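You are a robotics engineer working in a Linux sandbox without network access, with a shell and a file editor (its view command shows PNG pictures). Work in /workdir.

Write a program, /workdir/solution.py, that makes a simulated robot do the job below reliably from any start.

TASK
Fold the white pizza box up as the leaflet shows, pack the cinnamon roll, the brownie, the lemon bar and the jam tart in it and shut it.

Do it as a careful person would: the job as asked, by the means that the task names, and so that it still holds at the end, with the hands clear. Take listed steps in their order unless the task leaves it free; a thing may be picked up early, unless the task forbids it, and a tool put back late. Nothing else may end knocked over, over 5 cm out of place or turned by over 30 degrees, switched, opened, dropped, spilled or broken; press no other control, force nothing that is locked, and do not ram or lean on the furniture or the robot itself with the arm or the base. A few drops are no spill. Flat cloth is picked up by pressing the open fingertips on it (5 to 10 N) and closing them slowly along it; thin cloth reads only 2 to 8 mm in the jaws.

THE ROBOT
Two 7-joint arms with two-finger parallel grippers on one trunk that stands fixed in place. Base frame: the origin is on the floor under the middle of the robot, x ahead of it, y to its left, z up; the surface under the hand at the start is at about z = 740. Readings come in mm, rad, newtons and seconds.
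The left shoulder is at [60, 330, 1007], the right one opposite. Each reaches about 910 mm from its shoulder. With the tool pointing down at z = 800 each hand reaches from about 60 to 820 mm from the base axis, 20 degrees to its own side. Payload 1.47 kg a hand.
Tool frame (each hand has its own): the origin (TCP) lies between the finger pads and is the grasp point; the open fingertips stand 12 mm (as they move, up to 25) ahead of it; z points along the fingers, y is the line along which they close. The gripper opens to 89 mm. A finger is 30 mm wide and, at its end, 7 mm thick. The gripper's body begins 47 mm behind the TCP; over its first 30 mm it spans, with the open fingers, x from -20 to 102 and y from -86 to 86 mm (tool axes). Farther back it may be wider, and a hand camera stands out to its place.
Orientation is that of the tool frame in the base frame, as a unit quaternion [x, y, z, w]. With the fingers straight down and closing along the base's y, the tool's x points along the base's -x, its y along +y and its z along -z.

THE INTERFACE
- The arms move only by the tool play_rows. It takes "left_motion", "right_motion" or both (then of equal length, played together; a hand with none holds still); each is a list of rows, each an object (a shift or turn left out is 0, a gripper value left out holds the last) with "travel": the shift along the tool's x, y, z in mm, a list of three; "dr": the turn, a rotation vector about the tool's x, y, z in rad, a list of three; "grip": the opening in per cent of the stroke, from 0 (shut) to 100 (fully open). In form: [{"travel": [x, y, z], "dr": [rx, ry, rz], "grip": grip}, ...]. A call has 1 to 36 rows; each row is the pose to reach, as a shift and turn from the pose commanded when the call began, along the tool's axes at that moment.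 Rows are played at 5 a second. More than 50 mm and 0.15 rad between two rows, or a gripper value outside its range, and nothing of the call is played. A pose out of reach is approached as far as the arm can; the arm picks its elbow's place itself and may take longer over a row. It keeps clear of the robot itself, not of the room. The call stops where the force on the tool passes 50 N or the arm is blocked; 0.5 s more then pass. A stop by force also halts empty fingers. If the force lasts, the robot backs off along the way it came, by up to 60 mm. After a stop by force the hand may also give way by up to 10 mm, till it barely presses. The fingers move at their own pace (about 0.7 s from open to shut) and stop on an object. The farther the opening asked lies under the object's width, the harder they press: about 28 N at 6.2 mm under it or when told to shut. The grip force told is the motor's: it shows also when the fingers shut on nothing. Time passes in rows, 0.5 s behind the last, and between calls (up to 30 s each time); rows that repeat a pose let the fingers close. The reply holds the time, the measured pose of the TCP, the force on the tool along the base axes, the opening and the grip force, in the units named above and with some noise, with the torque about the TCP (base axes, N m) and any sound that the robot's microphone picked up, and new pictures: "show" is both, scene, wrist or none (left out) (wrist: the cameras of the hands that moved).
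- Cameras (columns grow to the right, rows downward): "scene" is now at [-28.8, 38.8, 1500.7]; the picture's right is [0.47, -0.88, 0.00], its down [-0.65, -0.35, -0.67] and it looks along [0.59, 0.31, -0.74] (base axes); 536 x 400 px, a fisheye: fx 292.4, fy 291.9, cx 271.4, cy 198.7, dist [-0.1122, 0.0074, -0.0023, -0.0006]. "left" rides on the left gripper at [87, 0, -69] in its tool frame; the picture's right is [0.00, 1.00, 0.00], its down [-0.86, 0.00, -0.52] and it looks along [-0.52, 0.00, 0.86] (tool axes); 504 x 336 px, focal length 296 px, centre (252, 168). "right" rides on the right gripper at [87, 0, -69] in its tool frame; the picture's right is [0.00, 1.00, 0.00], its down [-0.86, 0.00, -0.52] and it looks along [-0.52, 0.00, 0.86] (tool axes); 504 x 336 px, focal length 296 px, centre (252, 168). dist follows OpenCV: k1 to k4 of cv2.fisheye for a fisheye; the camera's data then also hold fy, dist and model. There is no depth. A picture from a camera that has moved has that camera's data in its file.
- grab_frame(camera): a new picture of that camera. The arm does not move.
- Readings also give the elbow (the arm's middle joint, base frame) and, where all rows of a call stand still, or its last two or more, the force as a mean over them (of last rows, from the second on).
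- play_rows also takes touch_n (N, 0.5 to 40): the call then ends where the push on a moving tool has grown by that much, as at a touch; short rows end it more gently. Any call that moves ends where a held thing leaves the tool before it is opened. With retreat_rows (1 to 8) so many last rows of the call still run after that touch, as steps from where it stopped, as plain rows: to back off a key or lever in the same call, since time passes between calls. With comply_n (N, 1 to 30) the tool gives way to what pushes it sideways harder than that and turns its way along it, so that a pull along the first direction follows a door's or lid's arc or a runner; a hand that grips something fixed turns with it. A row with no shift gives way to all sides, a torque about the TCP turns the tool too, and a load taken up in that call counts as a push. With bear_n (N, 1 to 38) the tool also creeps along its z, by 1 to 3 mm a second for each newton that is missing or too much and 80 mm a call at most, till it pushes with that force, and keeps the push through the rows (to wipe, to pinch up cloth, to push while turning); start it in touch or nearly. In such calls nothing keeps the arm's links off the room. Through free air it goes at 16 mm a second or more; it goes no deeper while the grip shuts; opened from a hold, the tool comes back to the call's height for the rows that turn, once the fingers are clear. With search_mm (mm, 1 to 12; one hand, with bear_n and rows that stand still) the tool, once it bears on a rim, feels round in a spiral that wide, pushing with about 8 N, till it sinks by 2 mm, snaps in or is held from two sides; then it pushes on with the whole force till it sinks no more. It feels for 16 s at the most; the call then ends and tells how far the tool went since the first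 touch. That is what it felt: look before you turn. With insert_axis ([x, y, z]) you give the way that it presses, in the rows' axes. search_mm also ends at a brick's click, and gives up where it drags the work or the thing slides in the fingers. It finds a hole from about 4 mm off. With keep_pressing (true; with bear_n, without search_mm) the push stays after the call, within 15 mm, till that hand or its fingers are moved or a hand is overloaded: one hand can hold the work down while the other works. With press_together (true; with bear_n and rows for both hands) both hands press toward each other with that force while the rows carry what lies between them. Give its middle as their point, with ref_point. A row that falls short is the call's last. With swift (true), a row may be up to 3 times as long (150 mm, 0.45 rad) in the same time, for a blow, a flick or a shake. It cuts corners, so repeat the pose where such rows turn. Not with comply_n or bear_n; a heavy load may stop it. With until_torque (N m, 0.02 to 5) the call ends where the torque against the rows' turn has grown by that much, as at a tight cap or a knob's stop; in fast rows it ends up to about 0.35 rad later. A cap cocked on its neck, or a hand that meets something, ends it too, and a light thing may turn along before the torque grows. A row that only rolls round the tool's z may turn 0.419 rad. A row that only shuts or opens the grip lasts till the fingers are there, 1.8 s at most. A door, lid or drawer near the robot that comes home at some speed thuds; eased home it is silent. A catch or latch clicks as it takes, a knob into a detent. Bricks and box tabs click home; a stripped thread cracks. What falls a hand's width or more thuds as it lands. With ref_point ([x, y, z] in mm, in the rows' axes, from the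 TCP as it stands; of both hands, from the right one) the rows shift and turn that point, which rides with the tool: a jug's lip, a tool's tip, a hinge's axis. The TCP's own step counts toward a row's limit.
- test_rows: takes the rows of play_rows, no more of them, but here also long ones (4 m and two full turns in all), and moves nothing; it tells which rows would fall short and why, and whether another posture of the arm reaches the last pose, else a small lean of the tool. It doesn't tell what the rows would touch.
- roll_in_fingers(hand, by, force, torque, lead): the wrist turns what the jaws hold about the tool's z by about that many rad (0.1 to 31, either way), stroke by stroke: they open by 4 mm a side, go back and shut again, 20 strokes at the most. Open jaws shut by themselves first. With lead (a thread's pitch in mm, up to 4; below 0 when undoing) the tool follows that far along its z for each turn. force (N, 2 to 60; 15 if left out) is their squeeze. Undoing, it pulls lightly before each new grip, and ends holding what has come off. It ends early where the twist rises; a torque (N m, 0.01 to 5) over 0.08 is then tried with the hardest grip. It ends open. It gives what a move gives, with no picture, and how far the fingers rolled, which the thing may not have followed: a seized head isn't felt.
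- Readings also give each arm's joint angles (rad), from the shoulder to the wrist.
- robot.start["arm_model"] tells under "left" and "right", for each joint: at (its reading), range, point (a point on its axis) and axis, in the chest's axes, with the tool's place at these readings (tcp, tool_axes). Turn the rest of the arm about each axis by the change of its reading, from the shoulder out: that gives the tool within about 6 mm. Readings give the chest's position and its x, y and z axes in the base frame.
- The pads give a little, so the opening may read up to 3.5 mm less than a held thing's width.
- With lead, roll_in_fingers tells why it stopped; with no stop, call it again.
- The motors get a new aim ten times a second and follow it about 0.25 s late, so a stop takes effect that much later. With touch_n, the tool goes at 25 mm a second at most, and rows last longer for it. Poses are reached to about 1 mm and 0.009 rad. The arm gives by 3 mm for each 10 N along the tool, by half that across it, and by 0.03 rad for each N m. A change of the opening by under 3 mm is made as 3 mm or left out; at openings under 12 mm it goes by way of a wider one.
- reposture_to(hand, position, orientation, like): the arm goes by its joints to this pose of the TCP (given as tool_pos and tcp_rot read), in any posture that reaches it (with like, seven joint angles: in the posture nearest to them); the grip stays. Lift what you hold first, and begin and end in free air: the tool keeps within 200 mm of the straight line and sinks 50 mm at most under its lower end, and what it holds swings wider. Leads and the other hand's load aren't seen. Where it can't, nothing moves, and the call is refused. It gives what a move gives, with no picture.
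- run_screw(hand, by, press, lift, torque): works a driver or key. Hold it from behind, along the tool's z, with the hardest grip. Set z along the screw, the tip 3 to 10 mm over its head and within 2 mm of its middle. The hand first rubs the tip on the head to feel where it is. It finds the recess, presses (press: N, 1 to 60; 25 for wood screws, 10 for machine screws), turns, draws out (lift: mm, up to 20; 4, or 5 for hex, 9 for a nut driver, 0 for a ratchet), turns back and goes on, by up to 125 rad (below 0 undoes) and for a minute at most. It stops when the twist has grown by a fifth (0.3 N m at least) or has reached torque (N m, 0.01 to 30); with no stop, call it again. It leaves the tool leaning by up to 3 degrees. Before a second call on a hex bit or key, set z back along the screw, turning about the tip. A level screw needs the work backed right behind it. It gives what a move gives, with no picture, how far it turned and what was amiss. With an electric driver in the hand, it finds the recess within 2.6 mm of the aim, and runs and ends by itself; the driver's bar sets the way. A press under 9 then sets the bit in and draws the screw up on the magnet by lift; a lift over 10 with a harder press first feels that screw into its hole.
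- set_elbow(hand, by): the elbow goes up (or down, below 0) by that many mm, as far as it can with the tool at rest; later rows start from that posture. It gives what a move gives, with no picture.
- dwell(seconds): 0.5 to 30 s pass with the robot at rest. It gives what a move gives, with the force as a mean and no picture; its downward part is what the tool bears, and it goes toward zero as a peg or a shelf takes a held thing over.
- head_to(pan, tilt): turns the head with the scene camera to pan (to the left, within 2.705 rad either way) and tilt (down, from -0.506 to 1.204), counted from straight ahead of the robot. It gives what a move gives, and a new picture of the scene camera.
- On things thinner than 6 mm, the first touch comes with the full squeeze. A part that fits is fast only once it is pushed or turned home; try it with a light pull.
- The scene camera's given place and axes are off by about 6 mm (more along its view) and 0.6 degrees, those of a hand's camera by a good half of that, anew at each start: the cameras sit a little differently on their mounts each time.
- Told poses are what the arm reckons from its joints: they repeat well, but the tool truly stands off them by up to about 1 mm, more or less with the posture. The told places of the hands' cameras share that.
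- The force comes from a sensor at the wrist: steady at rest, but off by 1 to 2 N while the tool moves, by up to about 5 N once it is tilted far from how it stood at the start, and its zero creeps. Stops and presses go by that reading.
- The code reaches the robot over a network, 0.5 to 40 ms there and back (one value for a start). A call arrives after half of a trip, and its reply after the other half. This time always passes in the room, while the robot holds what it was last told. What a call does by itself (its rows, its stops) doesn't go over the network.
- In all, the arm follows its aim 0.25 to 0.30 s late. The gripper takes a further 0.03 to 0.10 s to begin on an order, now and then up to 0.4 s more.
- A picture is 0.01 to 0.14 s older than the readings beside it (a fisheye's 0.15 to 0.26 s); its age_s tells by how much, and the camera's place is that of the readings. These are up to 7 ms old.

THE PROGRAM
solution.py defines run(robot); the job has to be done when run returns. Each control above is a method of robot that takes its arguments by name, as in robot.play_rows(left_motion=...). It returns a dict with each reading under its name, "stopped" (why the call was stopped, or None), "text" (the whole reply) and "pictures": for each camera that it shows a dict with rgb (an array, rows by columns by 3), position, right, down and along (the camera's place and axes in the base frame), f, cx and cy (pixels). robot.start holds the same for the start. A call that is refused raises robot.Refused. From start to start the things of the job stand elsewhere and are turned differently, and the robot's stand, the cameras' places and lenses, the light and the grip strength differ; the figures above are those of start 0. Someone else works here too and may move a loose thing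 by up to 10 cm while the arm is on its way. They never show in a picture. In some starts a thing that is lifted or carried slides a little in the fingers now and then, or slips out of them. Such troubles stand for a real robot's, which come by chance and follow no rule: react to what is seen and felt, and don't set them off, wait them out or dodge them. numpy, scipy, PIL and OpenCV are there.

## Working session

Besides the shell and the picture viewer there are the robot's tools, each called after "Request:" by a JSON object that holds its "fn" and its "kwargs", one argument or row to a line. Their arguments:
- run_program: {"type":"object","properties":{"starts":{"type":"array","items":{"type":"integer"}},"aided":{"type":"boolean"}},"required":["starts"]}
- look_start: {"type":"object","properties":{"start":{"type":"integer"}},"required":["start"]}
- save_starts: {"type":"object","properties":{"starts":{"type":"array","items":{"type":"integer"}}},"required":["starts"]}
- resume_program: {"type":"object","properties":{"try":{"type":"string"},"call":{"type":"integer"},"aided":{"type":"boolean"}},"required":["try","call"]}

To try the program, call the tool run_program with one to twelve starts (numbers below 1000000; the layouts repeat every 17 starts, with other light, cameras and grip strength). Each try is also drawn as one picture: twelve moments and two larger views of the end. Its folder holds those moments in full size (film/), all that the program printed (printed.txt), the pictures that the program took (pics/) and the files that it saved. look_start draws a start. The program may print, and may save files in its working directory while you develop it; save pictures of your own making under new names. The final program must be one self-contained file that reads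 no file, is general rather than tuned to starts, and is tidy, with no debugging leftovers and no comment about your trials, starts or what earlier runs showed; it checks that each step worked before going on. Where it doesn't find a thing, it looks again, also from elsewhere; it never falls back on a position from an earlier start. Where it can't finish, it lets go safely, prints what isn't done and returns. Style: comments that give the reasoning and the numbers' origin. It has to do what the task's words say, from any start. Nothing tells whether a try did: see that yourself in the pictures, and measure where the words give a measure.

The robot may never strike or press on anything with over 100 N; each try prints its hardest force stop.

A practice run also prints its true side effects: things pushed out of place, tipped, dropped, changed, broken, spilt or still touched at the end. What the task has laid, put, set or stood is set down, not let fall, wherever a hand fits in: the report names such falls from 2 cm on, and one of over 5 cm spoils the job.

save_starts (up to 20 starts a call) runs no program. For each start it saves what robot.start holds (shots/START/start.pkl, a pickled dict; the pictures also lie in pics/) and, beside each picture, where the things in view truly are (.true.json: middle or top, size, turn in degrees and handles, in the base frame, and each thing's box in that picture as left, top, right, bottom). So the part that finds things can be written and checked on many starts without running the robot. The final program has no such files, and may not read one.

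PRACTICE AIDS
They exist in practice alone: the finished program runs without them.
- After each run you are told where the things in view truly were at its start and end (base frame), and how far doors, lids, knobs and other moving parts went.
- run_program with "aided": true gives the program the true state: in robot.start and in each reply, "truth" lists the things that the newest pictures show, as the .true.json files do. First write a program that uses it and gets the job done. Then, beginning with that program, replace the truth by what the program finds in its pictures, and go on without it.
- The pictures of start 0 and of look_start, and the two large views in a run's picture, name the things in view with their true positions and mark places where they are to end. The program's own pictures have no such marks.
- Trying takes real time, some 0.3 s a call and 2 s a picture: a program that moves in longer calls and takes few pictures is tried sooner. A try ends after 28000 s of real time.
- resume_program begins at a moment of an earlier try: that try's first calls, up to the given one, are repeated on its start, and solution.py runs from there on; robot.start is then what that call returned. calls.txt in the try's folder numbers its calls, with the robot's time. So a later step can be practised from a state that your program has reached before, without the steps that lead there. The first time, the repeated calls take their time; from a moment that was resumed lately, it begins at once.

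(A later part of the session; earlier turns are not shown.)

```bash
cd /workdir; grep -h "^\[" runs/027_start2/log.txt | tail -2 | cut -c1-170; grep -h "^\[" runs/036_start2/log.txt | tail -2| cut -c1-170;  grep -h "^\[" runs/037_start2/log.txt | tail -3 | cut -c1-170; grep -v "^\[" runs/042_start0/calls.log | grep "act:" | sed -n 1,22p | cut -c1-190
```

```text
[10 t=193] press20 bw=0 fw=91 iw=94 lbe=81 llw=0 ls=89 l=-0 lf=0 rbe=80 rfe=91 rs=89 wt=85 ([438.0, 133.0, 741.0], 3.0, 0)
[11 t=194] out bw=0 fw=89 iw=94 lbe=81 llw=0 ls=89 l=-0 lf=0 rbe=80 rfe=90 rs=89 wt=85 ([438.0, 133.0, 741.0], 3.0, 0)
[52 t=317] free bw=39 fw=89 iw=94 lbe=86 llw=92 ls=90 l=9 lf=70 rbe=84 rfe=90 rlw=90 rs=89 wt=85 ([438.0, 138.0, 742.0], 3.0, 0)
[54 t=321]  bw=39 fw=89 iw=94 lbe=86 llw=92 ls=90 l=9 rbe=84 rfe=90 rlw=90 rs=89 wt=85 ([438.0, 138.0, 741.0], 3.0, 0)
[21 t=375] r off bw=87 fw=89 iw=94 lbe=89 ls=90 l=95 lf=85 rbe=89 rlw=90 rs=90 wt=84 ([437.0, 133.0, 742.0], 3.0, 0)
[22 t=378] off bw=87 fw=89 iw=94 lbe=89 l=95 lf=85 rbe=89 rfe=90 rlw=90 rs=90 wt=84 ([437.0, 133.0, 742.0], 3.0, 0)
[23 t=399] 20s bw=87 fw=89 iw=94 lbe=89 l=95 lf=85 rbe=89 rfe=90 rlw=90 rs=90 wt=84 ([437.0, 133.0, 742.0], 3.0, 0)
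65 act:783 t=126 gap 42 l tip [39.8 14.   8. ] F [ 5.8 -2.1 25.4] w 0.0 g 22 r tip [-118.2  -10.3    9.1] F [-0.5 -0.3  0.4] w 35.9 g 0 
66 act:784 t=127 gap 49 l tip [39.7 14.   8. ] F [ 5.7 -1.7 25.1] w 0.0 g 22 r tip [-108.    -9.7   15.5] F [-5.2 -1.  -1.3] w 36.7 g 3 
67 act:787 t=131 gap 53 l tip [39.7 14.2  8. ] F [ 5.8 -1.7 25.3] w 0.0 g 22 r tip [-42.3  -8.2  30.9] F [-8.2 -4.6 10.8] w 25.0 g 3 
68 act:789 t=138 gap 51 l tip [39.7 14.3  8. ] F [ 5.7 -1.4 25.1] w 0.0 g 21 r tip [-41.2  -7.9  29.3] F [-6.3 -2.9  8.3] w 24.6 g 2 
69 act:791 t=140 gap 44 l tip [39.7 14.4  8. ] F [ 5.2 -1.5 25.8] w 0.0 g 22 r tip [-93.3 -30.   99.6] F [-0.1  0.5 -0.3] w 35.9 g 0 
90 act:783 t=176 gap 57 l tip [118.6  10.4   8.6] F [-0.3  0.1  0.2] w 35.9 g 0 r tip [-25.1 -15.1   5.2] F [-7.3 -4.2 24.6] w 0.0 g 22 
91 act:784 t=178 gap 50 l tip [106.6  10.3  16.8] F [ 3.9 -0.1 -0.9] w 36.3 g 2 r tip [-25.  -15.1   5.2] F [-7.2 -3.9 24.4] w 0.0 g 21 
92 act:787 t=181 gap 40 l tip [45.5 10.7 29.8] F [ 5.  -1.5 10.8] w 24.6 g 1 r tip [-25.  -15.    5.2] F [-6.9 -3.5 24.1] w 0.0 g 21 
93 act:789 t=189 gap 39 l tip [43.8 11.1 28.9] F [ 3.8 -0.8  9.6] w 24.2 g 1 r tip [-25.  -14.9   5.2] F [-6.8 -3.4 23.9] w 0.0 g 21 
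94 act:791 t=191 gap 67 l tip [93.  29.7 99.1] F [-0.1 -0.1  0.1] w 35.9 g 0 r tip [-24.9 -14.9   5.2] F [-6.6 -3.2 24. ] w 0.0 g 21 
110 act:811 t=217 gap 164 l tip [141.5 135.1  21.8] F [0.  0.  0.4] w 0.0 g 23 r tip [ -0.7 -53.    3. ] F [-3.6 -2.5 24.9] w 0.0 g 22 
111 act:812 t=220 gap 63 l tip [51.2 63.4 22.6] F [-0.4  0.7  0. ] w 0.0 g 23 r tip [ -0.7 -53.    3. ] F [-3.2 -1.9 24.2] w 0.0 g 21 
112 act:813 t=222 gap 63 r tip [ -0.7 -53.    3. ] F [-3.1 -1.9 24.4] w 0.0 g 21 
113 act:815 t=224 gap 92 l tip [41.8 88.9 84.5] F [-0.1 -0.3 -0.1] w 0.0 g 23 r tip [ -0.7 -53.    3. ] F [-3.5 -2.4 24.7] w 0.0 g 22 
114 act:811 t=226 gap 168 l tip [-141.6  135.6   22.2] F [ 0.  -0.1  0. ] w 0.0 g 23 r tip [ -0.7 -53.    3. ] F [-3.1 -2.  24.3] w 0.0 g 21 
115 act:812 t=229 gap 60 l tip [-50.7  62.7  21.4] F [0.3 0.6 0.3] w 0.0 g 22 r tip [ -0.6 -53.    3. ] F [-3.1 -1.7 24.1] w 0.0 g 22 
116 act:813 t=231 gap 60 r tip [ -0.6 -53.    3. ] F [-3.1 -1.8 24.2] w 0.0 g 21 
117 act:815 t=233 gap 90 l tip [-41.3  87.8  84.3] F [ 0.  -0.1  0.2] w 0.0 g 22 r tip [ -0.6 -53.    3. ] F [-3.3 -1.8 24.4] w 0.0 g 22 
148 act:811 t=288 gap 158 l tip [ 0.  51.7  3. ] F [-0.9  6.9 24.6] w 0.0 g 22 r tip [-142.2 -135.1   21.6] F [-0.7  0.7  0. ] w 0.0 g 22 
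149 act:812 t=292 gap 58 l tip [-0.1 51.5  2.5] F [-0.6  6.5 24.2] w 0.0 g 22 r tip [-50.3 -64.   22.6] F [-0.1 -0.3  0.6] w 0.0 g 22 
150 act:813 t=294 gap 59 l tip [-0.1 51.3  2.5] F [-0.6  6.1 24.2] w 0.0 g 22 
151 act:815 t=295 gap 72 l tip [-0.1 51.1  2.5] F [-0.4  5.9 24.1] w 0.0 g 22 r tip [-41.9 -87.8  85.4] F [-0.4  0.2  0. ] w 0.0 g 21 
```

```bash
cd /workdir && ls parts dev && cat parts/10_geom.py && cat parts/20_motion.py
```

```text
dev:
a.png
b.png
build.sh
dbg.py
fing.py
hinge.py
kin.py
l.sh
last.sh
lib0.py
lib1.py
logp.py
m0.png
m1.png
mk.sh
mont.py
off.py
rect.py
res.pkl
sim.py
t1.py
t2.py
tab.py
tops.py
v1.py
v2.py
v3.py
vis.py
x35.py
x37.py
x38.py

parts:
10_geom.py
20_motion.py
30_see.py
35_room.py
40_bench.py
50_fold.py
import re

import cv2
import numpy as np
from scipy import ndimage
from scipy.optimize import least_squares
from scipy.spatial.transform import Rotation

LEFT, RIGHT = "left", "right"
UP = np.array([0.0, 0.0, 1.0])
DOWN = np.diag([-1.0, 1.0, -1.0])  # tool axes with the fingers down and the camera toward the robot
STROKE = 88.9                      # the gripper's full opening
TABLE = 740.0                      # height of the table top
CARD = 2.6                         # thickness of the card
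CAMERA = np.array([87.0, 0, -69])  # a hand's camera in its tool frame
CUBE = [(x, y, z) for x in (-1, 1) for y in (-1, 1) for z in (-1, 1)]


class Trouble(Exception):
    """A step did not work out."""


def vec(*a):
    return np.array(a, float)


def sind(a):
    return np.sin(np.radians(a))


def cosd(a):
    return np.cos(np.radians(a))


def wrap(a):
    return (a + 180.0) % 360.0 - 180.0


def turn(axis, degrees):
    """Rotation matrix about an axis."""
    x, y, z = np.asarray(axis, float) / np.linalg.norm(axis)
    k = np.array([[0, -z, y], [z, 0, -x], [-y, x, 0]])
    return np.eye(3) + sind(degrees) * k + (1 - cosd(degrees)) * k @ k


def finger_reach(width):
    """How far the fingertips stand ahead of the TCP: they ride on 54.8 mm parallel links."""
    return np.sqrt(54.8 ** 2 - (width / 2 - 9) ** 2) - 29.7


class Frame:
    """A frame that lies on the table: origin and turn about the vertical."""

    def __init__(self, x, y, z, yaw):
        self.origin, self.yaw, self.axes = vec(x, y, z), float(yaw), turn(UP, yaw)

    def world(self, p):
        return np.asarray(p, float) @ self.axes.T + self.origin

    def local(self, p):
        return (np.asarray(p, float) - self.origin) @ self.axes

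    def sub(self, x, y, yaw):
        return Frame(*self.world((x, y, 0)), self.yaw + yaw)

    def pose(self, tip, spin, width=0.0, lean=(0, 0), side=0.0):
        """Hand pose (TCP, axes, opening) with the fingertips' middle at `tip`.

        The hand is spun by `spin` degrees from DOWN and leans toward +x, +y by `lean` degrees.
        With `side`, the point placed at `tip` lies that far along the closing line instead."""
        tilt = np.hypot(*lean)
        axes = self.axes @ (turn((-lean[1], lean[0], 0), tilt) if tilt else np.eye(3)) @ turn(UP, spin) @ DOWN
        return self.world(tip) - axes @ vec(0, side, finger_reach(width)), axes, width


ROOM = Frame(0, 0, TABLE, 0)


# ---------------------------------------------------------------- the arms

class Arm:
    """One arm's kinematics, from the model that the robot gives at the start."""

    def __init__(self, start, hand):
        model = start["arm_model"][hand]
        chest, at = np.array(start["chest axes"]).T, np.array(start["chest position"])
        self.mirror = 1 if hand == RIGHT else -1
        self.zero, self.limits = np.array(model["at"]), np.array(model["range"])
        self.points = np.array(model["point"]) @ chest.T + at
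        self.joint_axes = np.array(model["axis"]) @ chest.T
        self.tcp = chest @ model["tcp"] + at
        self.tool = Rotation.from_matrix(chest @ np.array(model["tool_axes"]).T).as_matrix()

    def forward(self, q):
        rot, shift, points, axes = np.eye(3), np.zeros(3), [], []
        for point, axis, angle in zip(self.points, self.joint_axes, np.degrees(q - self.zero)):
            points.append(rot @ point + shift)
            axes.append(rot @ axis)
            step = turn(axis, angle)
            shift, rot = shift + rot @ (point - step @ point), rot @ step
        return rot @ self.tcp + shift, rot @ self.tool, np.array(points), np.array(axes)

    def balls(self, q, width):
        """The arm and its hand as a string of balls (x, y, z, radius), sized from pictures of it."""
        tcp, tool, p, axes = self.forward(np.array(q))
        elbow = p[4] + axes[4] * ((p[3] - p[4]) @ axes[4])
        hand = lambda *a: tcp + tool @ a
        links = [(p[0], p[1], 80), (p[1], p[2], 80), (p[2], p[3], 65), (p[3] - axes[3] * 55, p[3] + axes[3] * 55, 60),
                 (p[3], elbow, 60), (elbow, p[4], 55), (p[5] - axes[5] * 35, p[5] + axes[5] * 35, 48),
                 (p[6] - tool[:, 2] * 105, p[6], 45), (hand(35, 0, -120), hand(87, 0, -82), 22)]
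        ahead = finger_reach(width)
        for s in (-1, 1):
            knuckle = hand(0, s * (width / 2 + 10), ahead - 45)
            links += [(hand(0, s * 22, -135), hand(0, s * 22, -75), 35), (hand(0, s * (width / 2 + 4), ahead - 8), knuckle, 17),
                      (knuckle, hand(0, s * (0.4 * width + 40), ahead - 70), 17)]
        return np.array([(*at, r) for a, b, r in links for at in np.linspace(a, b, int(np.linalg.norm(b - a) / r * 2) + 2)])

    def posture(self, pose, swivel=-0.3):
        """Joint angles for a pose with the elbow up and a little out, or None if out of reach."""
        place, axes = pose[:2]
        bearing = self.mirror * np.arctan2(*(place - self.points[0])[1::-1])
        spin = np.arctan2(-axes[0, 1], axes[1, 1]) * self.mirror
        for twist in (swivel, swivel + 0.5, swivel - 0.5):
            q = vec(bearing - twist, 0.4, twist, 1.7, 0, 1.2, bearing - spin - np.pi)
            for _ in range(60):
                at, rot, points, joint_axes = self.forward(q)
                error = np.r_[(place - at) / 300, Rotation.from_matrix(axes @ rot.T).as_rotvec()]
                if np.abs(error).max() < 1e-3:
                    break
                jac = np.vstack([np.cross(joint_axes, at - points).T / 300, joint_axes.T]) * (1, 1, .2, 1, 1, 1, 1)
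                step = jac.T @ np.linalg.solve(jac @ jac.T + 1e-3 * np.eye(6), error) * (1, 1, .2, 1, 1, 1, 1)
                q += step * min(1.0, 0.3 / np.abs(step).max())
            q[6] = np.radians(wrap(np.degrees(q[6])))
            if np.abs(error).max() < 2e-3 and min((q - self.limits[:, 0]).min(), (self.limits[:, 1] - q).min()) > 0.12:
                return q
        return None


class Hands:
    """Moves the hands along absolute poses, and keeps the newest readings."""

    def __init__(self, robot):
        self.robot, self.reading = robot, dict(robot.start)
        self.arm = {h: Arm(robot.start, h) for h in (LEFT, RIGHT)}
        self.asked = {h: robot.start[h + "_grip_width"] for h in (LEFT, RIGHT)}
        self.carrying, self.clicks = False, 0
        self.aim = {}  # the pose last commanded, where known: under load the hand stands some mm off it

    def call(self, name, **args):
        try:
            reply = getattr(self.robot, name)(**args)
        except self.robot.Refused as refusal:
            raise Trouble(str(refusal))
        self.reading.update(reply)
        self.clicks += sum(line.count("click") for line in reply["text"].splitlines() if "heard" in line)
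        return reply

    def balls(self):
        return np.vstack([arm.balls(self.reading[h + "_joint angles"], self.opening(h)) for h, arm in self.arm.items()])

    def pose(self, hand, shift=(0, 0, 0), width=None):
        axes = Rotation.from_quat(self.reading[hand + "_tcp_rot"]).as_matrix()
        return vec(*self.reading[hand + "_tool_pos"]) + shift, axes, self.asked[hand] if width is None else width

    def opening(self, hand):
        return self.reading[hand + "_grip_width"]

    def tip(self, hand, side=0.0):
        place, axes, _ = self.pose(hand)
        return place + axes @ vec(0, side, finger_reach(self.opening(hand)))

    def force(self, hand):
        return vec(*self.reading[hand + "_force"])

    def move_both(self, paths, speed=200.0, push=None, **options):
        """Play each hand's list of poses together. `push` is (newtons, direction) to bear with."""
        starts = {h: self.aim[h] if h in self.aim and np.linalg.norm(self.force(h)) > 1.5 else self.pose(h) for h in paths}
        self.aim = {}
        dense = {h: [] for h in paths}
        last = dict(starts)
        for targets in zip(*paths.values()):
            legs = {h: (last[h], t, Rotation.from_matrix(last[h][1].T @ t[1]).as_rotvec()) for h, t in zip(paths, targets)}
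            # five rows a second, each within the 50 mm and 0.15 rad that a row may take
            count = int(np.ceil(max(max(np.linalg.norm(b[0] - a[0]) / min(speed / 5, 45), np.linalg.norm(r) / 0.13, 1)
                                    for a, b, r in legs.values())))
            for h, (a, b, r) in legs.items():
                for t in np.arange(1, count + 1) / count:
                    dense[h].append((a[0] + (b[0] - a[0]) * t, a[1] @ Rotation.from_rotvec(r * t).as_matrix(),
                                     a[2] + (b[2] - a[2]) * t))
                last[h] = b
        first, total = 0, len(dense[next(iter(paths))])
        while first < total:
            args = dict(options)
            for h, (place, axes, _) in starts.items():
                chunk = dense[h][first:first + 36]
                args[h + "_motion"] = [{"travel": (axes.T @ (p - place)).tolist(),
                                        "dr": Rotation.from_matrix(axes.T @ r).as_rotvec().tolist(),
                                        "grip": float(np.clip(100 * w / STROKE, 0, 100))} for p, r, w in chunk]
                if push:
                    args.update(bear_n=push[0], insert_axis=(axes.T @ push[1] / np.linalg.norm(push[1])).tolist())
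                starts[h], self.asked[h] = chunk[-1], chunk[-1][2]
            stopped = self.call("play_rows", **args)["stopped"]
            if not stopped:
                first += 36
            elif "touch_n" in options and "as was asked" in stopped:
                return True
            elif "left the tool" in stopped and not self.carrying:
                # card that gives way between the fingers reads like a lost load: go on from that row
                row = re.search(r"row (\d+)", stopped)
                first = min(first + max(int(row.group(1)) - 1, 1) if row else total, total - 1)
                starts = {h: self.pose(h) for h in paths}
            else:
                raise Trouble(stopped)
        self.aim = {} if push else starts
        return False

    def move(self, hand, poses, speed=200.0, **options):
        """One hand along a list of poses; tells whether a touch ended the move."""
        return self.move_both({hand: poses}, speed, **options)

    def bear(self, hand, newtons, direction, seconds, keep=False):
        options = {"keep_pressing": True} if keep else {}
        self.move(hand, [self.pose(hand)] * int(seconds * 5), push=(newtons, direction), **options)

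    def wait(self, seconds):
        self.call("dwell", seconds=seconds)

    def grip(self, hand, width, rows=4):
        self.move(hand, [(*self.aim.get(hand, self.pose(hand))[:2], width)] * rows)

    def swing(self, hand, pose, swivel=-0.3):
        """Go by the joints into a fresh posture: long runs of rows let the elbow wander."""
        joints = self.arm[hand].posture(pose, swivel)
        if joints is None:
            raise Trouble("the %s hand does not reach %s" % (hand, pose[0].round()))
        self.aim = {}
        self.call("reposture_to", hand=hand, position=pose[0].tolist(),
                  orientation=Rotation.from_matrix(pose[1]).as_quat().tolist(), like=joints.tolist())
```

```bash
cd /workdir && cat parts/30_see.py && cat parts/35_room.py
```

```text
# ---------------------------------------------------------------- pictures

class View:
    """A picture, with the place it was taken from and the parts of it that the robot itself hides."""

    def __init__(self, picture, balls, mount=np.zeros(6), white=None):
        self.lens = picture
        self.remount(mount)
        rgb = cv2.GaussianBlur(picture["rgb"].astype(np.float32), (0, 0), 0.8) + 4
        # the brightest things in view are card, leaflet or arm, all white: they give the colour cast
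        bright = rgb[..., 2] >= np.percentile(rgb[..., 2], 97)
        self.white = np.median(rgb[bright], axis=0) if white is None else white
        self.rgb = rgb / self.white.astype(np.float32)
        # about 0 on the brown table, 0.4 on lit card and 0.2 on card in shade
        self.pale = self.rgb[..., 2] - 0.6 * self.rgb[..., 0]
        self.clear = np.ones(self.pale.shape, np.uint8)
        ahead = (balls[:, :3] - self.eye) @ self.axes[:, 2]
        for ball, depth in zip(balls, ahead):
            if depth > ball[3] + 5:
                ring = ball[:3] + ball[3] * np.vstack([self.axes.T, -self.axes.T, np.array(CUBE) @ self.axes.T / 3 ** .5])
                cv2.fillConvexPoly(self.clear, cv2.convexHull(self.project(ring).astype(np.int32)), 0)
        self.clear = cv2.erode(self.clear, np.ones((5, 5), np.uint8))

    def remount(self, mount):
        """Correct the told place by a shift (mm) and a turn (degrees) in the camera's own axes."""
        axes = np.array([self.lens[k] for k in ("right", "down", "along")], float).T
        self.eye = self.lens["position"] + axes @ mount[:3]
        self.axes = axes @ Rotation.from_rotvec(np.radians(mount[3:])).as_matrix()

    def project(self, points):
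        x, y, z = np.moveaxis((points - self.eye) @ self.axes, -1, 0)
        lens = self.lens
        if "dist" in lens:
            r = np.hypot(x, y) + 1e-9
            a = np.arctan2(r, z)
            scale = a * np.polyval([*lens["dist"][::-1], 1], a * a) / r
        else:
            scale = 1 / np.maximum(z, 5)
        return np.stack([lens["cx"] - 0.5 + lens["f"] * x * scale,
                         lens["cy"] - 0.5 + lens.get("fy", lens["f"]) * y * scale], -1)


def sample(image, pixels):
    """The image's values at these pixels; 0 beyond its border."""
    flat = np.asarray(pixels, np.float32).reshape(-1, pixels.shape[-2], 2)
    return cv2.remap(image, flat, None, cv2.INTER_LINEAR).reshape(pixels.shape[:-1] + image.shape[2:])


def grid(x0, x1, y0, y1, z, step):
    """Points of a level plane; rows run along x, columns along y."""
    x, y = np.meshgrid(np.arange(x0, x1, step), np.arange(y0, y1, step), indexing="ij")
    return np.stack([x, y, np.full(x.shape, z)], -1).astype(float)


# ---------------------------------------------------------------- the box

def mirrored(half):
    return half + [(-u, v) for u, v in half[::-1]]


def blank():
    """The blank as measured in pictures: for each panel its parent, a point and the axis of its crease,
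    and its outline. u runs across the blank and v from the front wall to the lid, both from the floor's middle."""
    across = lambda parent, v, half: (parent, (0, v), (np.sign(v), 0), mirrored(half))
    panels = {
        "floor": (None, (0, 0), (1, 0), mirrored([(81.4, -86.6), (81.4, 86.6)])),
        "front wall": across("floor", -86.6, [(82.5, -86.6), (82.5, -133.6)]),
        "wall top": across("front wall", -133.6, [(80, -133.6), (80, -140.5)]),
        "inner wall": across("wall top", -140.5, [(79.2, -140.5), (76.3, -184.7), (63, -184.7), (60, -187.8), (29, -187.8), (26, -184.7)]),
        "back wall": across("floor", 86.6, [(82, 86.6), (82, 133.3)]),
        "lid": across("back wall", 133.3, [(77.8, 133.3), (77.8, 298)]),
        "flap": across("lid", 297, [(72.2, 297), (61, 336.2)])}
    for s, side in ((-1, "near "), (1, "far ")):
        flip = lambda points: [(s * u, v) for u, v in points]
        panels[side + "side"] = ("floor", (s * 81.4, 0), (0, -s), flip([(81.4, -83.3), (129, -83.3), (129, 83.3), (81.4, 83.3)]))
        panels[side + "front ear"] = (side + "side", (0, -83.3), (-1, 0),
                                      flip([(84, -83.3), (127, -83.3), (127, -122.6), (117.2, -142.7), (84, -142.7)]))
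        panels[side + "back ear"] = (side + "side", (0, 83.3), (1, 0),
                                     flip([(84, 83.3), (127, 83.3), (127, 118.2), (116.8, 138), (84, 138)]))
        panels[side + "wing"] = ("lid", (s * 76.5, 0), (0, -s),
                                 flip([(76.5, 139.5), (85, 141), (95.2, 148), (104, 159), (116.2, 182.6), (116.2, 275.7), (76.5, 291)]))
    return panels


class Box:
    """Where the box lies and how far each crease is folded, in degrees."""

    PANELS = blank()

    def __init__(self):
        self.frame = None
        self.angle = dict.fromkeys(self.PANELS, 0.0)
        rim, along, owner = [], [], []
        for k, (_, _, _, outline) in enumerate(self.PANELS.values()):
            corners = np.array([(u, v, CARD / 2) for u, v in outline])
            for a, b in zip(corners, np.roll(corners, -1, 0)):
                length = np.linalg.norm(b - a)
                for t in np.linspace(0, 1, int(length / 5) + 1, endpoint=False):
                    rim.append(a + (b - a) * t)
                    along.append((b - a) / length * (t > 0))  # corners have no direction
                    owner.append(k)
        self.rim, self.along, self.owner = np.array(rim), np.array(along), np.array(owner)

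    def edges(self, frame, angle, eye):
        """The panels' rims in the room, on the face that is turned to the eye, and their directions."""
        placed = {None: (frame.axes, frame.origin)}
        for name, (parent, point, axis, _) in self.PANELS.items():
            rot, shift = placed[parent]
            step, point = turn((*axis, 0), angle[name]), vec(*point, CARD / 2)
            placed[name] = rot @ step, rot @ (point - step @ point) + shift
        rots, shifts = (np.array([placed[name][k] for name in self.PANELS])[self.owner] for k in (0, 1))
        points, normals = np.einsum("nij,nj->ni", rots, self.rim) + shifts, rots[:, :, 2]
        facing = np.sign(((eye - points) * normals).sum(1, keepdims=True))
        return points + normals * facing * CARD / 2, np.einsum("nij,nj->ni", rots, self.along)

    def fill(self, pixels, shape):
        mask = np.zeros(shape, np.uint8)
        for k in range(len(self.PANELS)):
            cv2.fillPoly(mask, [np.round(pixels[self.owner == k] * 8).astype(np.int32)], 1, shift=3)
        return mask

    def silhouette(self, view, angle):
        pixels = view.project(self.edges(self.frame, angle, view.eye)[0])
        return cv2.morphologyEx(self.fill(pixels, view.pale.shape), cv2.MORPH_CLOSE, np.ones((7, 7), np.uint8))

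    def search(self, view):
        """Find the box anywhere on the table, by its silhouette at every turn."""
        step = 6.0
        plane = grid(-100, 1100, -700, 1000, TABLE, step)
        pixels = view.project(plane)
        seen = sample(np.clip(view.pale / 0.14 - 1, -1, 1) * view.clear, pixels)
        near = self.frame.origin if self.frame else vec(430, 190, TABLE)
        best = -np.inf
        for yaw in range(-180, 180, 5):
            points = self.edges(Frame(*near, yaw), self.angle, view.eye)[0]
            shadow = view.eye + (points - view.eye) * (view.eye[2] - TABLE) / (view.eye[2] - points[:, 2:])
            mask = self.fill(((shadow - near) / step + 65)[:, 1::-1], (131, 131))
            # pale inside, and a band of bare table all round
            template = (2.0 * mask - cv2.dilate(mask, np.ones((9, 9), np.uint8))).astype(np.float32)
            template[cv2.erode(mask, np.ones((9, 9), np.uint8)) > 0] = 0.3
            score = cv2.matchTemplate(seen, template, cv2.TM_CCORR)
            if score.max() > best:
                i, j = np.unravel_index(score.argmax(), score.shape)
                best, self.frame = score.max(), Frame(*plane[i + 65, j + 65], yaw)

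    def measure(self, view, reach):
        """Look for the step from card to table within `reach` pixels of each rim point on the silhouette.
        Gives the points' numbers, the outward normals, the pixels found, and which of them are sound."""
        points, along = self.edges(self.frame, self.angle, view.eye)
        pixels = view.project(points)
        normals = (view.project(points + along) - pixels)[:, ::-1] * (1, -1)
        normals /= np.linalg.norm(normals, axis=1, keepdims=True) + 1e-9
        across = lambda image, t: sample(image, pixels[:, None] + normals[:, None] * np.reshape(t, (-1, 1)))
        inside = across(self.silhouette(view, self.angle), [-3, 3]).astype(int)
        normals *= (inside[:, 0] - inside[:, 1])[:, None]
        used = np.flatnonzero(normals.any(1) & across(view.clear, [-4, 0, 4]).all(1))
        steps = np.arange(-reach - 3, reach + 4)
        pale = across(view.pale, steps)[used]
        drop = pale[:, :-2] - pale[:, 2:]
        valid = (pale[:, :-6] > 0.11) & (pale[:, 6:] < 0.6 * pale[:, :-6]) & (across(view.clear, steps[6:])[used] > 0)
        strength = drop[:, 2:-2] * valid * (1 - 0.3 * np.abs(steps[3:-3]) / reach)
        k, n = strength.argmax(1), np.arange(len(used))
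        a, b, c = drop[n, k + 1], drop[n, k + 2], drop[n, k + 3]
        offset = k - reach + np.clip(0.5 * (a - c) / np.minimum(a - 2 * b + c, -1e-6), -1, 1)
        return used, normals[used], pixels[used] + normals[used] * offset[:, None], strength[n, k] > 0.04

    def fit(self, views, mounts=None, reaches=(20, 8, 3, 3), doubt=30):
        """Fit place, turn and folded creases to the outline in these pictures, and with `mounts`
        (a correction for each picture, shared within a camera) the cameras too. Gives the share of the outline found."""
        start, folded = self.frame, [name for name, a in self.angle.items() if a]
        cameras = list({id(m): m for m in mounts or []}.values())
        x0 = np.concatenate([[*start.origin[:2], start.yaw], [self.angle[name] for name in folded], *cameras])
        # what is believed beforehand holds what the pictures leave open; the mounts' spread is the stated one
        spread = np.array([doubt, doubt, doubt / 3] + [5] * len(folded) + [3, 3, 6, 0.35, 0.35, 0.35] * len(cameras))

        def apply(x):
            self.frame = Frame(x[0], x[1], TABLE, x[2])
            self.angle.update(zip(folded, x[3:]))
            for mount, values in zip(cameras, x[3 + len(folded):].reshape(-1, 6)):
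                mount[:] = values
            for view, mount in zip(views, mounts or []):
                view.remount(mount)

        def misses(x):
            apply(x)
            return np.concatenate([((view.project(self.edges(self.frame, self.angle, view.eye)[0][used]) - found) * normals).sum(1)[sound]
                                   for view, (used, normals, found, sound) in zip(views, seen)])

        x = x0
        for reach in reaches:
            seen = [self.measure(view, reach) for view in views]
            scale = max(reach / 4, 0.7)
            robust = lambda r: r * (1 + (r / scale) ** 2) ** -0.35
            x = least_squares(lambda x: np.r_[robust(misses(x)), (x - x0) / spread], x, x_scale=spread, max_nfev=12).x
            apply(x)
        return (np.abs(misses(x)) < 1.5).sum() / max(sum(len(used) for used, *_ in seen), 30)

    def gauge(self, view, name):
        """How far a crease is folded: the angle whose silhouette agrees best with the picture."""
        evidence = np.clip(view.pale / 0.11 - 1, -1, 1) * view.clear
        trials = np.arange(-20, 121, 3.0)
        scores = [(evidence * self.silhouette(view, {**self.angle, name: a})).sum() for a in trials]
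        # among angles that look alike, the expected one stands
        self.angle[name] = trials[np.argmax(scores - np.abs(trials - self.angle[name]))]

    def footprint(self):
        return self.edges(Frame(0, 0, 0, 0), self.angle, UP)[0][::3, :2]

    def flat_spots(self):
        """The middles of the panels that lie on the table with room above them."""
        flat = lambda name: name is None or not self.angle[name] and flat(self.PANELS[name][0])
        return np.array([(*(np.min(outline, 0) + np.max(outline, 0)) / 2, 0) for name, (*_, outline) in self.PANELS.items()
                         if flat(name) and name not in ("front wall", "wall top", "back wall")])


# ---------------------------------------------------------------- room on the table

class Table:
    """Where the table is bare, from a picture of the scene camera, and ways to slide the box over it."""

    STEP = 5.0

    def __init__(self, view, box):
        self.plane = grid(0, 1000, -700, 1000, TABLE, self.STEP)
        pixels = view.project(self.plane)
        rgb, seen = sample(view.rgb, pixels) + 1e-3, sample(view.clear, pixels) > 0
        card = ndimage.binary_dilation(sample(box.silhouette(view, box.angle), pixels), iterations=3)
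        redness = np.log(rgb[..., 0] / rgb[..., 1])
        around = ndimage.binary_dilation(card, iterations=8) & ~card & seen
        bare = redness > 0.55 * np.percentile(redness[around], 60)
        # the front edge is the first row that is mostly table, less the 12 mm that the board's front face adds
        x, y = self.plane[..., 0], self.plane[..., 1]
        counted = seen & ~card & (y > -250) & (y < 450)
        rows = (bare & counted).sum(1) > 0.7 * counted.sum(1)
        self.edge = x[ndimage.binary_opening(rows, np.ones(8)).argmax(), 0] + 12
        taken = ndimage.binary_opening(~bare & ~card & seen & (x > self.edge), np.ones((3, 3)))
        taken = ndimage.binary_fill_holes(ndimage.binary_closing(taken, np.ones((5, 5))))
        self.free = ndimage.distance_transform_edt(~taken) * self.STEP
        # what hides over twice the tin's area (1100 cells) is taken to stand tall, as the leaflet does
        labels, _ = ndimage.label(taken)
        tall = taken & (np.bincount(labels.ravel()) > 2400)[labels]
        self.headroom = ndimage.distance_transform_edt(~tall) * self.STEP

    def room(self, points, high=False):
        """Distance from these points to the nearest thing on the table; with `high`, to the nearest tall one."""
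        cells = (np.asarray(points)[..., :2] - self.plane[0, 0, :2]) / self.STEP
        return ndimage.map_coordinates(self.headroom if high else self.free, np.moveaxis(cells, -1, 0), order=1, mode="nearest")

    def best_place(self, wish, low, high):
        """The place nearest to `wish` with the box square to the robot, the points `low` (u, v) clear of
        everything and over the table, and the points `high` clear of tall things."""
        places = grid(wish[0] - 60, wish[0] + 120, wish[1] - 60, wish[1] + 300, TABLE, self.STEP).reshape(-1, 3)
        lack = lambda room: np.maximum(25 - room.min(1), 0)
        cost = np.linalg.norm((places[:, :2] - wish) * (1.5, 1), axis=1)
        cost += 20 * lack(self.room(places[:, None, :2] + low)) + 20 * lack(self.room(places[:, None, :2] + high, True))
        cost += 20 * np.maximum(self.edge + 25 - places[:, 0] - low[:, 0].min(), 0)
        return Frame(*places[cost.argmin()], 0)

    def way(self, start, goal, outline):
        """Places (x, y, turn) for the point by which the box is slid: the shortest way of
        shift, turn and shift that keeps `outline`, given about that point, off the other things."""
        def trouble(way):
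            steps = np.concatenate([np.linspace(a, b, 14) for a, b in zip(way, way[1:])])
            c, s = cosd(steps[:, 2:]), sind(steps[:, 2:])
            x, y = steps[:, :1] + c * outline[:, 0] - s * outline[:, 1], steps[:, 1:2] + s * outline[:, 0] + c * outline[:, 1]
            squeeze = np.maximum(20 - self.room(np.stack([x, y], -1)).min(1), 0)
            # the hand must press over the table, and the less of the card hangs over the edge the better
            return (40 * squeeze.max() + 10 * squeeze.mean() + 40 * max(self.edge + 70 - steps[:, 0].min(), 0)
                    + 0.5 * max(self.edge - x.min(), 0) + 0.2 * np.abs(np.diff(way, axis=0)).sum())

        ways = []
        swing = wrap(goal[2] - start[2])
        for end in [start[2] + swing] + [start[2] + swing - 360 * np.sign(swing)] * int(abs(swing) > 120):
            ways.append(np.array([start, (*goal[:2], end)]))
            for x, y, _ in grid(self.edge + 75, 620, 50, 560, 0, 25).reshape(-1, 3):
                ways.append(np.array([start, (x, y, start[2]), (x, y, end), (*goal[:2], end)]))
        return min(ways, key=trouble)
```

```bash
cd /workdir && cat parts/40_bench.py
```

```text
# ---------------------------------------------------------------- looking, holding and shifting

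class Bench:
    """What all steps share: finding the box, keeping it in reach, holding it down, and trying again."""

    PARK = {LEFT: (330, 560, 270), RIGHT: (330, -400, 270)}  # here the arms leave the table in view

    def __init__(self, robot):
        self.hands, self.box, self.table = Hands(robot), Box(), None
        self.mount = {camera: np.zeros(6) for camera in ("scene", LEFT, RIGHT)}
        self.white = {}
        self.braced = {}
        self.place = None  # where the box is to lie for the work in hand

    def view(self, camera, white=None):
        self.hands.wait(0.5)  # a picture is older than its readings, so it is taken at rest
        picture = self.hands.call("grab_frame", camera=camera)["pictures"][camera]
        return View(picture, self.hands.balls(), self.mount[camera], white)

    def look(self, hand, at, height, spin=180, tilts=(20, 10, 0, -10), white=None):
        """A picture from above a point of the table. Tilted by 31 degrees, a hand's camera would look straight down."""
        H = self.hands
        for tilt in tilts:
            axes = turn(UP, spin) @ DOWN @ turn((0, 1, 0), tilt)
            pose = vec(*at[:2], TABLE + height) - axes @ CAMERA, axes, STROKE
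            if H.arm[hand].posture(pose) is not None:
                break
        H.swing(hand, pose)
        H.grip(hand, STROKE, 1)
        return self.view(hand, white)

    def park(self, hand):
        pose = ROOM.pose(self.PARK[hand], 180, STROKE)
        if np.linalg.norm(self.hands.pose(hand)[0] - pose[0]) > 10:
            self.hands.swing(hand, pose)

    def withdraw(self):
        """Let go of whatever is held and rise straight clear of it; the right arm makes room for the left one's camera."""
        H = self.hands
        for hand in sorted((RIGHT, LEFT), key=lambda h: h in self.braced):
            if hand in self.braced:
                back = -self.braced.pop(hand)
                H.move(hand, [H.pose(hand, back * 0.5 + 5 * UP), H.pose(hand, back + 12 * UP)])
            elif H.opening(hand) > H.asked[hand] + 1.5:
                H.grip(hand, min(H.opening(hand) + 12, STROKE))
            rise = TABLE + 110 - H.tip(hand)[2]
            if rise > 5:
                H.move(hand, [H.pose(hand, rise * UP)], 150)
        self.park(RIGHT)

    def survey(self):
        """Find the box anew, and the bare table round it, with the scene camera."""
        H, box = self.hands, self.box
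        for hand in (RIGHT, LEFT):
            self.park(hand)
        for pan, tilt in ((0.25, 1.0), (0.55, 0.9), (-0.1, 0.9)):
            H.call("head_to", pan=pan, tilt=tilt)
            scene = self.view("scene")
            box.search(scene)
            box.fit([scene], reaches=(6, 3, 3))
            close = self.look(LEFT, box.frame.world((0, 60, 0)) + (30, 0, 0), 330)
            box.fit([close])
            if box.fit([scene, close], [self.mount["scene"], self.mount[LEFT].copy()], (8, 4, 3, 3)) > 0.6:
                self.table = Table(scene, box)
                return
            self.park(LEFT)
        raise Trouble("the box is not to be seen")

    def locate(self, v=40, gauge=()):
        """Measure the box's place, and the named creases, from above the point v of its middle line."""
        box = self.box
        for last in (False, True):
            expected = dict(box.angle)
            view = self.look(LEFT, box.frame.world((0, v, 0)) + (30, 0, 0), 330)
            share = box.fit([view])
            if gauge:
                box.angle.update(expected)
                for name in gauge:
                    box.gauge(view, name)
                share = box.fit([view], reaches=(8, 3, 3))
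            if share > 0.7:
                return
            box.angle.update(expected)
            if not last:
                self.survey()
        raise Trouble("the box does not look as it should")

    def calibrate(self):
        """The hands' cameras sit some mm off their told places. Pictures of the flat blank with the
        hands spun three ways tell those errors from the blank's own place."""
        box = self.box
        for _ in range(3):
            views, mounts = [], []
            for hand, stands in ((LEFT, ((20, 220, 260, 180), (20, -70, 260, 180), (0, 20, 220, 90), (0, 100, 220, 270))),
                                 (RIGHT, ((20, 60, 260, 180), (20, -130, 260, 180), (0, -30, 220, 270), (0, -90, 220, 90)))):
                for u, v, height, spin in stands:
                    views.append(self.look(hand, box.frame.world((u, v, 0)), height, spin))
                    mounts.append(self.mount[hand])
                self.white[hand] = views[-4].white
                self.park(hand)
            if box.fit(views, mounts) > 0.8:
                return
            for hand in (LEFT, RIGHT):
                self.mount[hand][:] = 0
            self.survey()
        raise Trouble("the cameras do not agree on the blank")

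    def slide(self):
        """Both hands press on flat panels and take the box toward its place, as far as one such hold serves.
        A single hand would do for a shift, but its fingertips slip in a turn."""
        H, box = self.hands, self.box
        middle = vec(0, 60, 0)  # the blank's centre of weight
        ends = [vec(*frame.world(middle)[:2], frame.yaw) for frame in (box.frame, self.place)]
        way = self.table.way(*ends, box.footprint() - middle[:2])
        # slowly: an arm that sets off fast dips into the table
        steps = [way[0]] + [p for a, b in zip(way, way[1:])
                            for p in np.linspace(a, b, int((np.abs(b - a) / (4, 4, 1.2)).max()) + 2)[1:]]
        frames = [Frame(x, y, TABLE, yaw).sub(*-middle[:2], 0) for x, y, yaw in steps]
        tracks = np.array([frame.world(box.flat_spots()) for frame in frames]).swapaxes(0, 1)

        def merit(pair):
            # both hands over the table, in reach with the fingers down, and on their own sides of each other
            left, right = pair
            good = (left[:, 1] - right[:, 1] > 150) & (np.linalg.norm(left - right, axis=1) > 195)
            for hand, track in zip((LEFT, RIGHT), pair):
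                reach = np.linalg.norm((track - H.arm[hand].points[0])[:, :2], axis=1)
                good &= (track[:, 0] > self.table.edge + 20) & (reach < 690) & (reach > 230) & (self.table.room(track, True) > 70)
            return np.cumprod(good).sum(), np.linalg.norm(left[0] - right[0])

        pair = max(((left, right) for left in tracks for right in tracks), key=merit)
        count = merit(pair)[0]
        if count < 3:
            raise Trouble("there is no hold for both hands")
        paths = {}
        for hand, track in zip((LEFT, RIGHT), pair):
            at = lambda point, z: ROOM.pose((*point[:2], z), 180)
            H.swing(hand, at(track[0], 130))
            H.move(hand, [at(track[0], 100), at(track[0], 60)])
            self.touch_down(hand, at(track[0], -3))
            # the arms trail their aim by some 8 mm under this drag
            last = track[count - 1] - track[count - 2]
            beyond = [track[count - 1] + more * last / (np.linalg.norm(last) + 0.5) for more in (4, 8)]
            paths[hand] = [at(p, CARD) for p in [*track[1:count], *beyond]]
        H.move_both({hand: [H.pose(hand)] * 8 for hand in paths}, push=(14, -UP))
        H.aim = {hand: ROOM.pose((*track[0, :2], CARD), 180) for hand, track in zip((LEFT, RIGHT), pair)}
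        H.move_both(paths, push=(14, -UP))
        box.frame = frames[count - 1]
        H.move_both({hand: [H.pose(hand, 110 * UP)] for hand in paths})

    def bring(self, v=40):
        """Bring the box to its place, unless it lies there within what the hands can spare."""
        for _ in range(8):
            off = self.box.frame.origin - self.place.origin
            on_table = self.box.frame.world(np.pad(self.box.footprint(), ((0, 0), (0, 1))))[:, 0].min() > self.table.edge + 15
            if np.abs(off).max() < 15 and abs(wrap(self.box.frame.yaw)) < 5 and on_table:
                return
            try:
                self.slide()
            except Trouble as trouble:
                print("Sliding the box:", trouble)
            self.withdraw()
            if self.mount[LEFT].any():
                self.locate(v)
            else:
                self.survey()
        raise Trouble("the box does not slide to its place")

    def touch_down(self, hand, pose):
        touched = self.hands.move(hand, [pose], touch_n=4)
        if not touched or self.hands.tip(hand)[2] > TABLE + 15:
            raise Trouble("the %s hand does not find the card under it" % hand)

    def hold(self, holder, spot, lean, brace, other_pose, spin=180):
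        """One hand pins the box to the table while the other comes to `other_pose` and checks where the box lies."""
        H, box = self.hands, self.box
        above = lambda z: box.frame.pose((*spot, z), spin, 0, lean)
        for hand in (LEFT, RIGHT):
            pose = above(110) if hand == holder else other_pose
            H.swing(hand, pose, -0.7 if hand == holder == RIGHT else -0.3)  # that elbow out, clear of the left arm
            H.grip(hand, pose[2], 1)
        H.move(holder, [above(60)])
        self.touch_down(holder, above(-3))
        # A pressing arm gives outward and the folding hand pushes the card, so the holder is drawn the other way.
        inward = (H.arm[holder].points[0] - H.tip(holder)) * (1, 1, 0)
        shift = self.braced[holder] = 5.5 * (inward / np.linalg.norm(inward) + box.frame.axes @ vec(*brace, 0))
        H.move(holder, [H.pose(holder, shift * min(k / 5, 1)) for k in range(9)], push=(25, -UP), keep_pressing=True)
        before = box.frame
        share = box.fit([self.view(LEFT if holder == RIGHT else RIGHT)], reaches=(10, 4, 3), doubt=3)
        if share < 0.5 or np.linalg.norm(box.frame.origin - before.origin) > 10:
            raise Trouble("the box has moved")

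    def insist(self, what, act, done, tries=3):
        """Act and check, till the check holds."""
        for _ in range(tries):
            self.bring()
            try:
                act()
            except Trouble as trouble:
                print("%s: %s" % (what, trouble))
            self.withdraw()
            if done():
                return
        raise Trouble("%s did not work out" % what)
```

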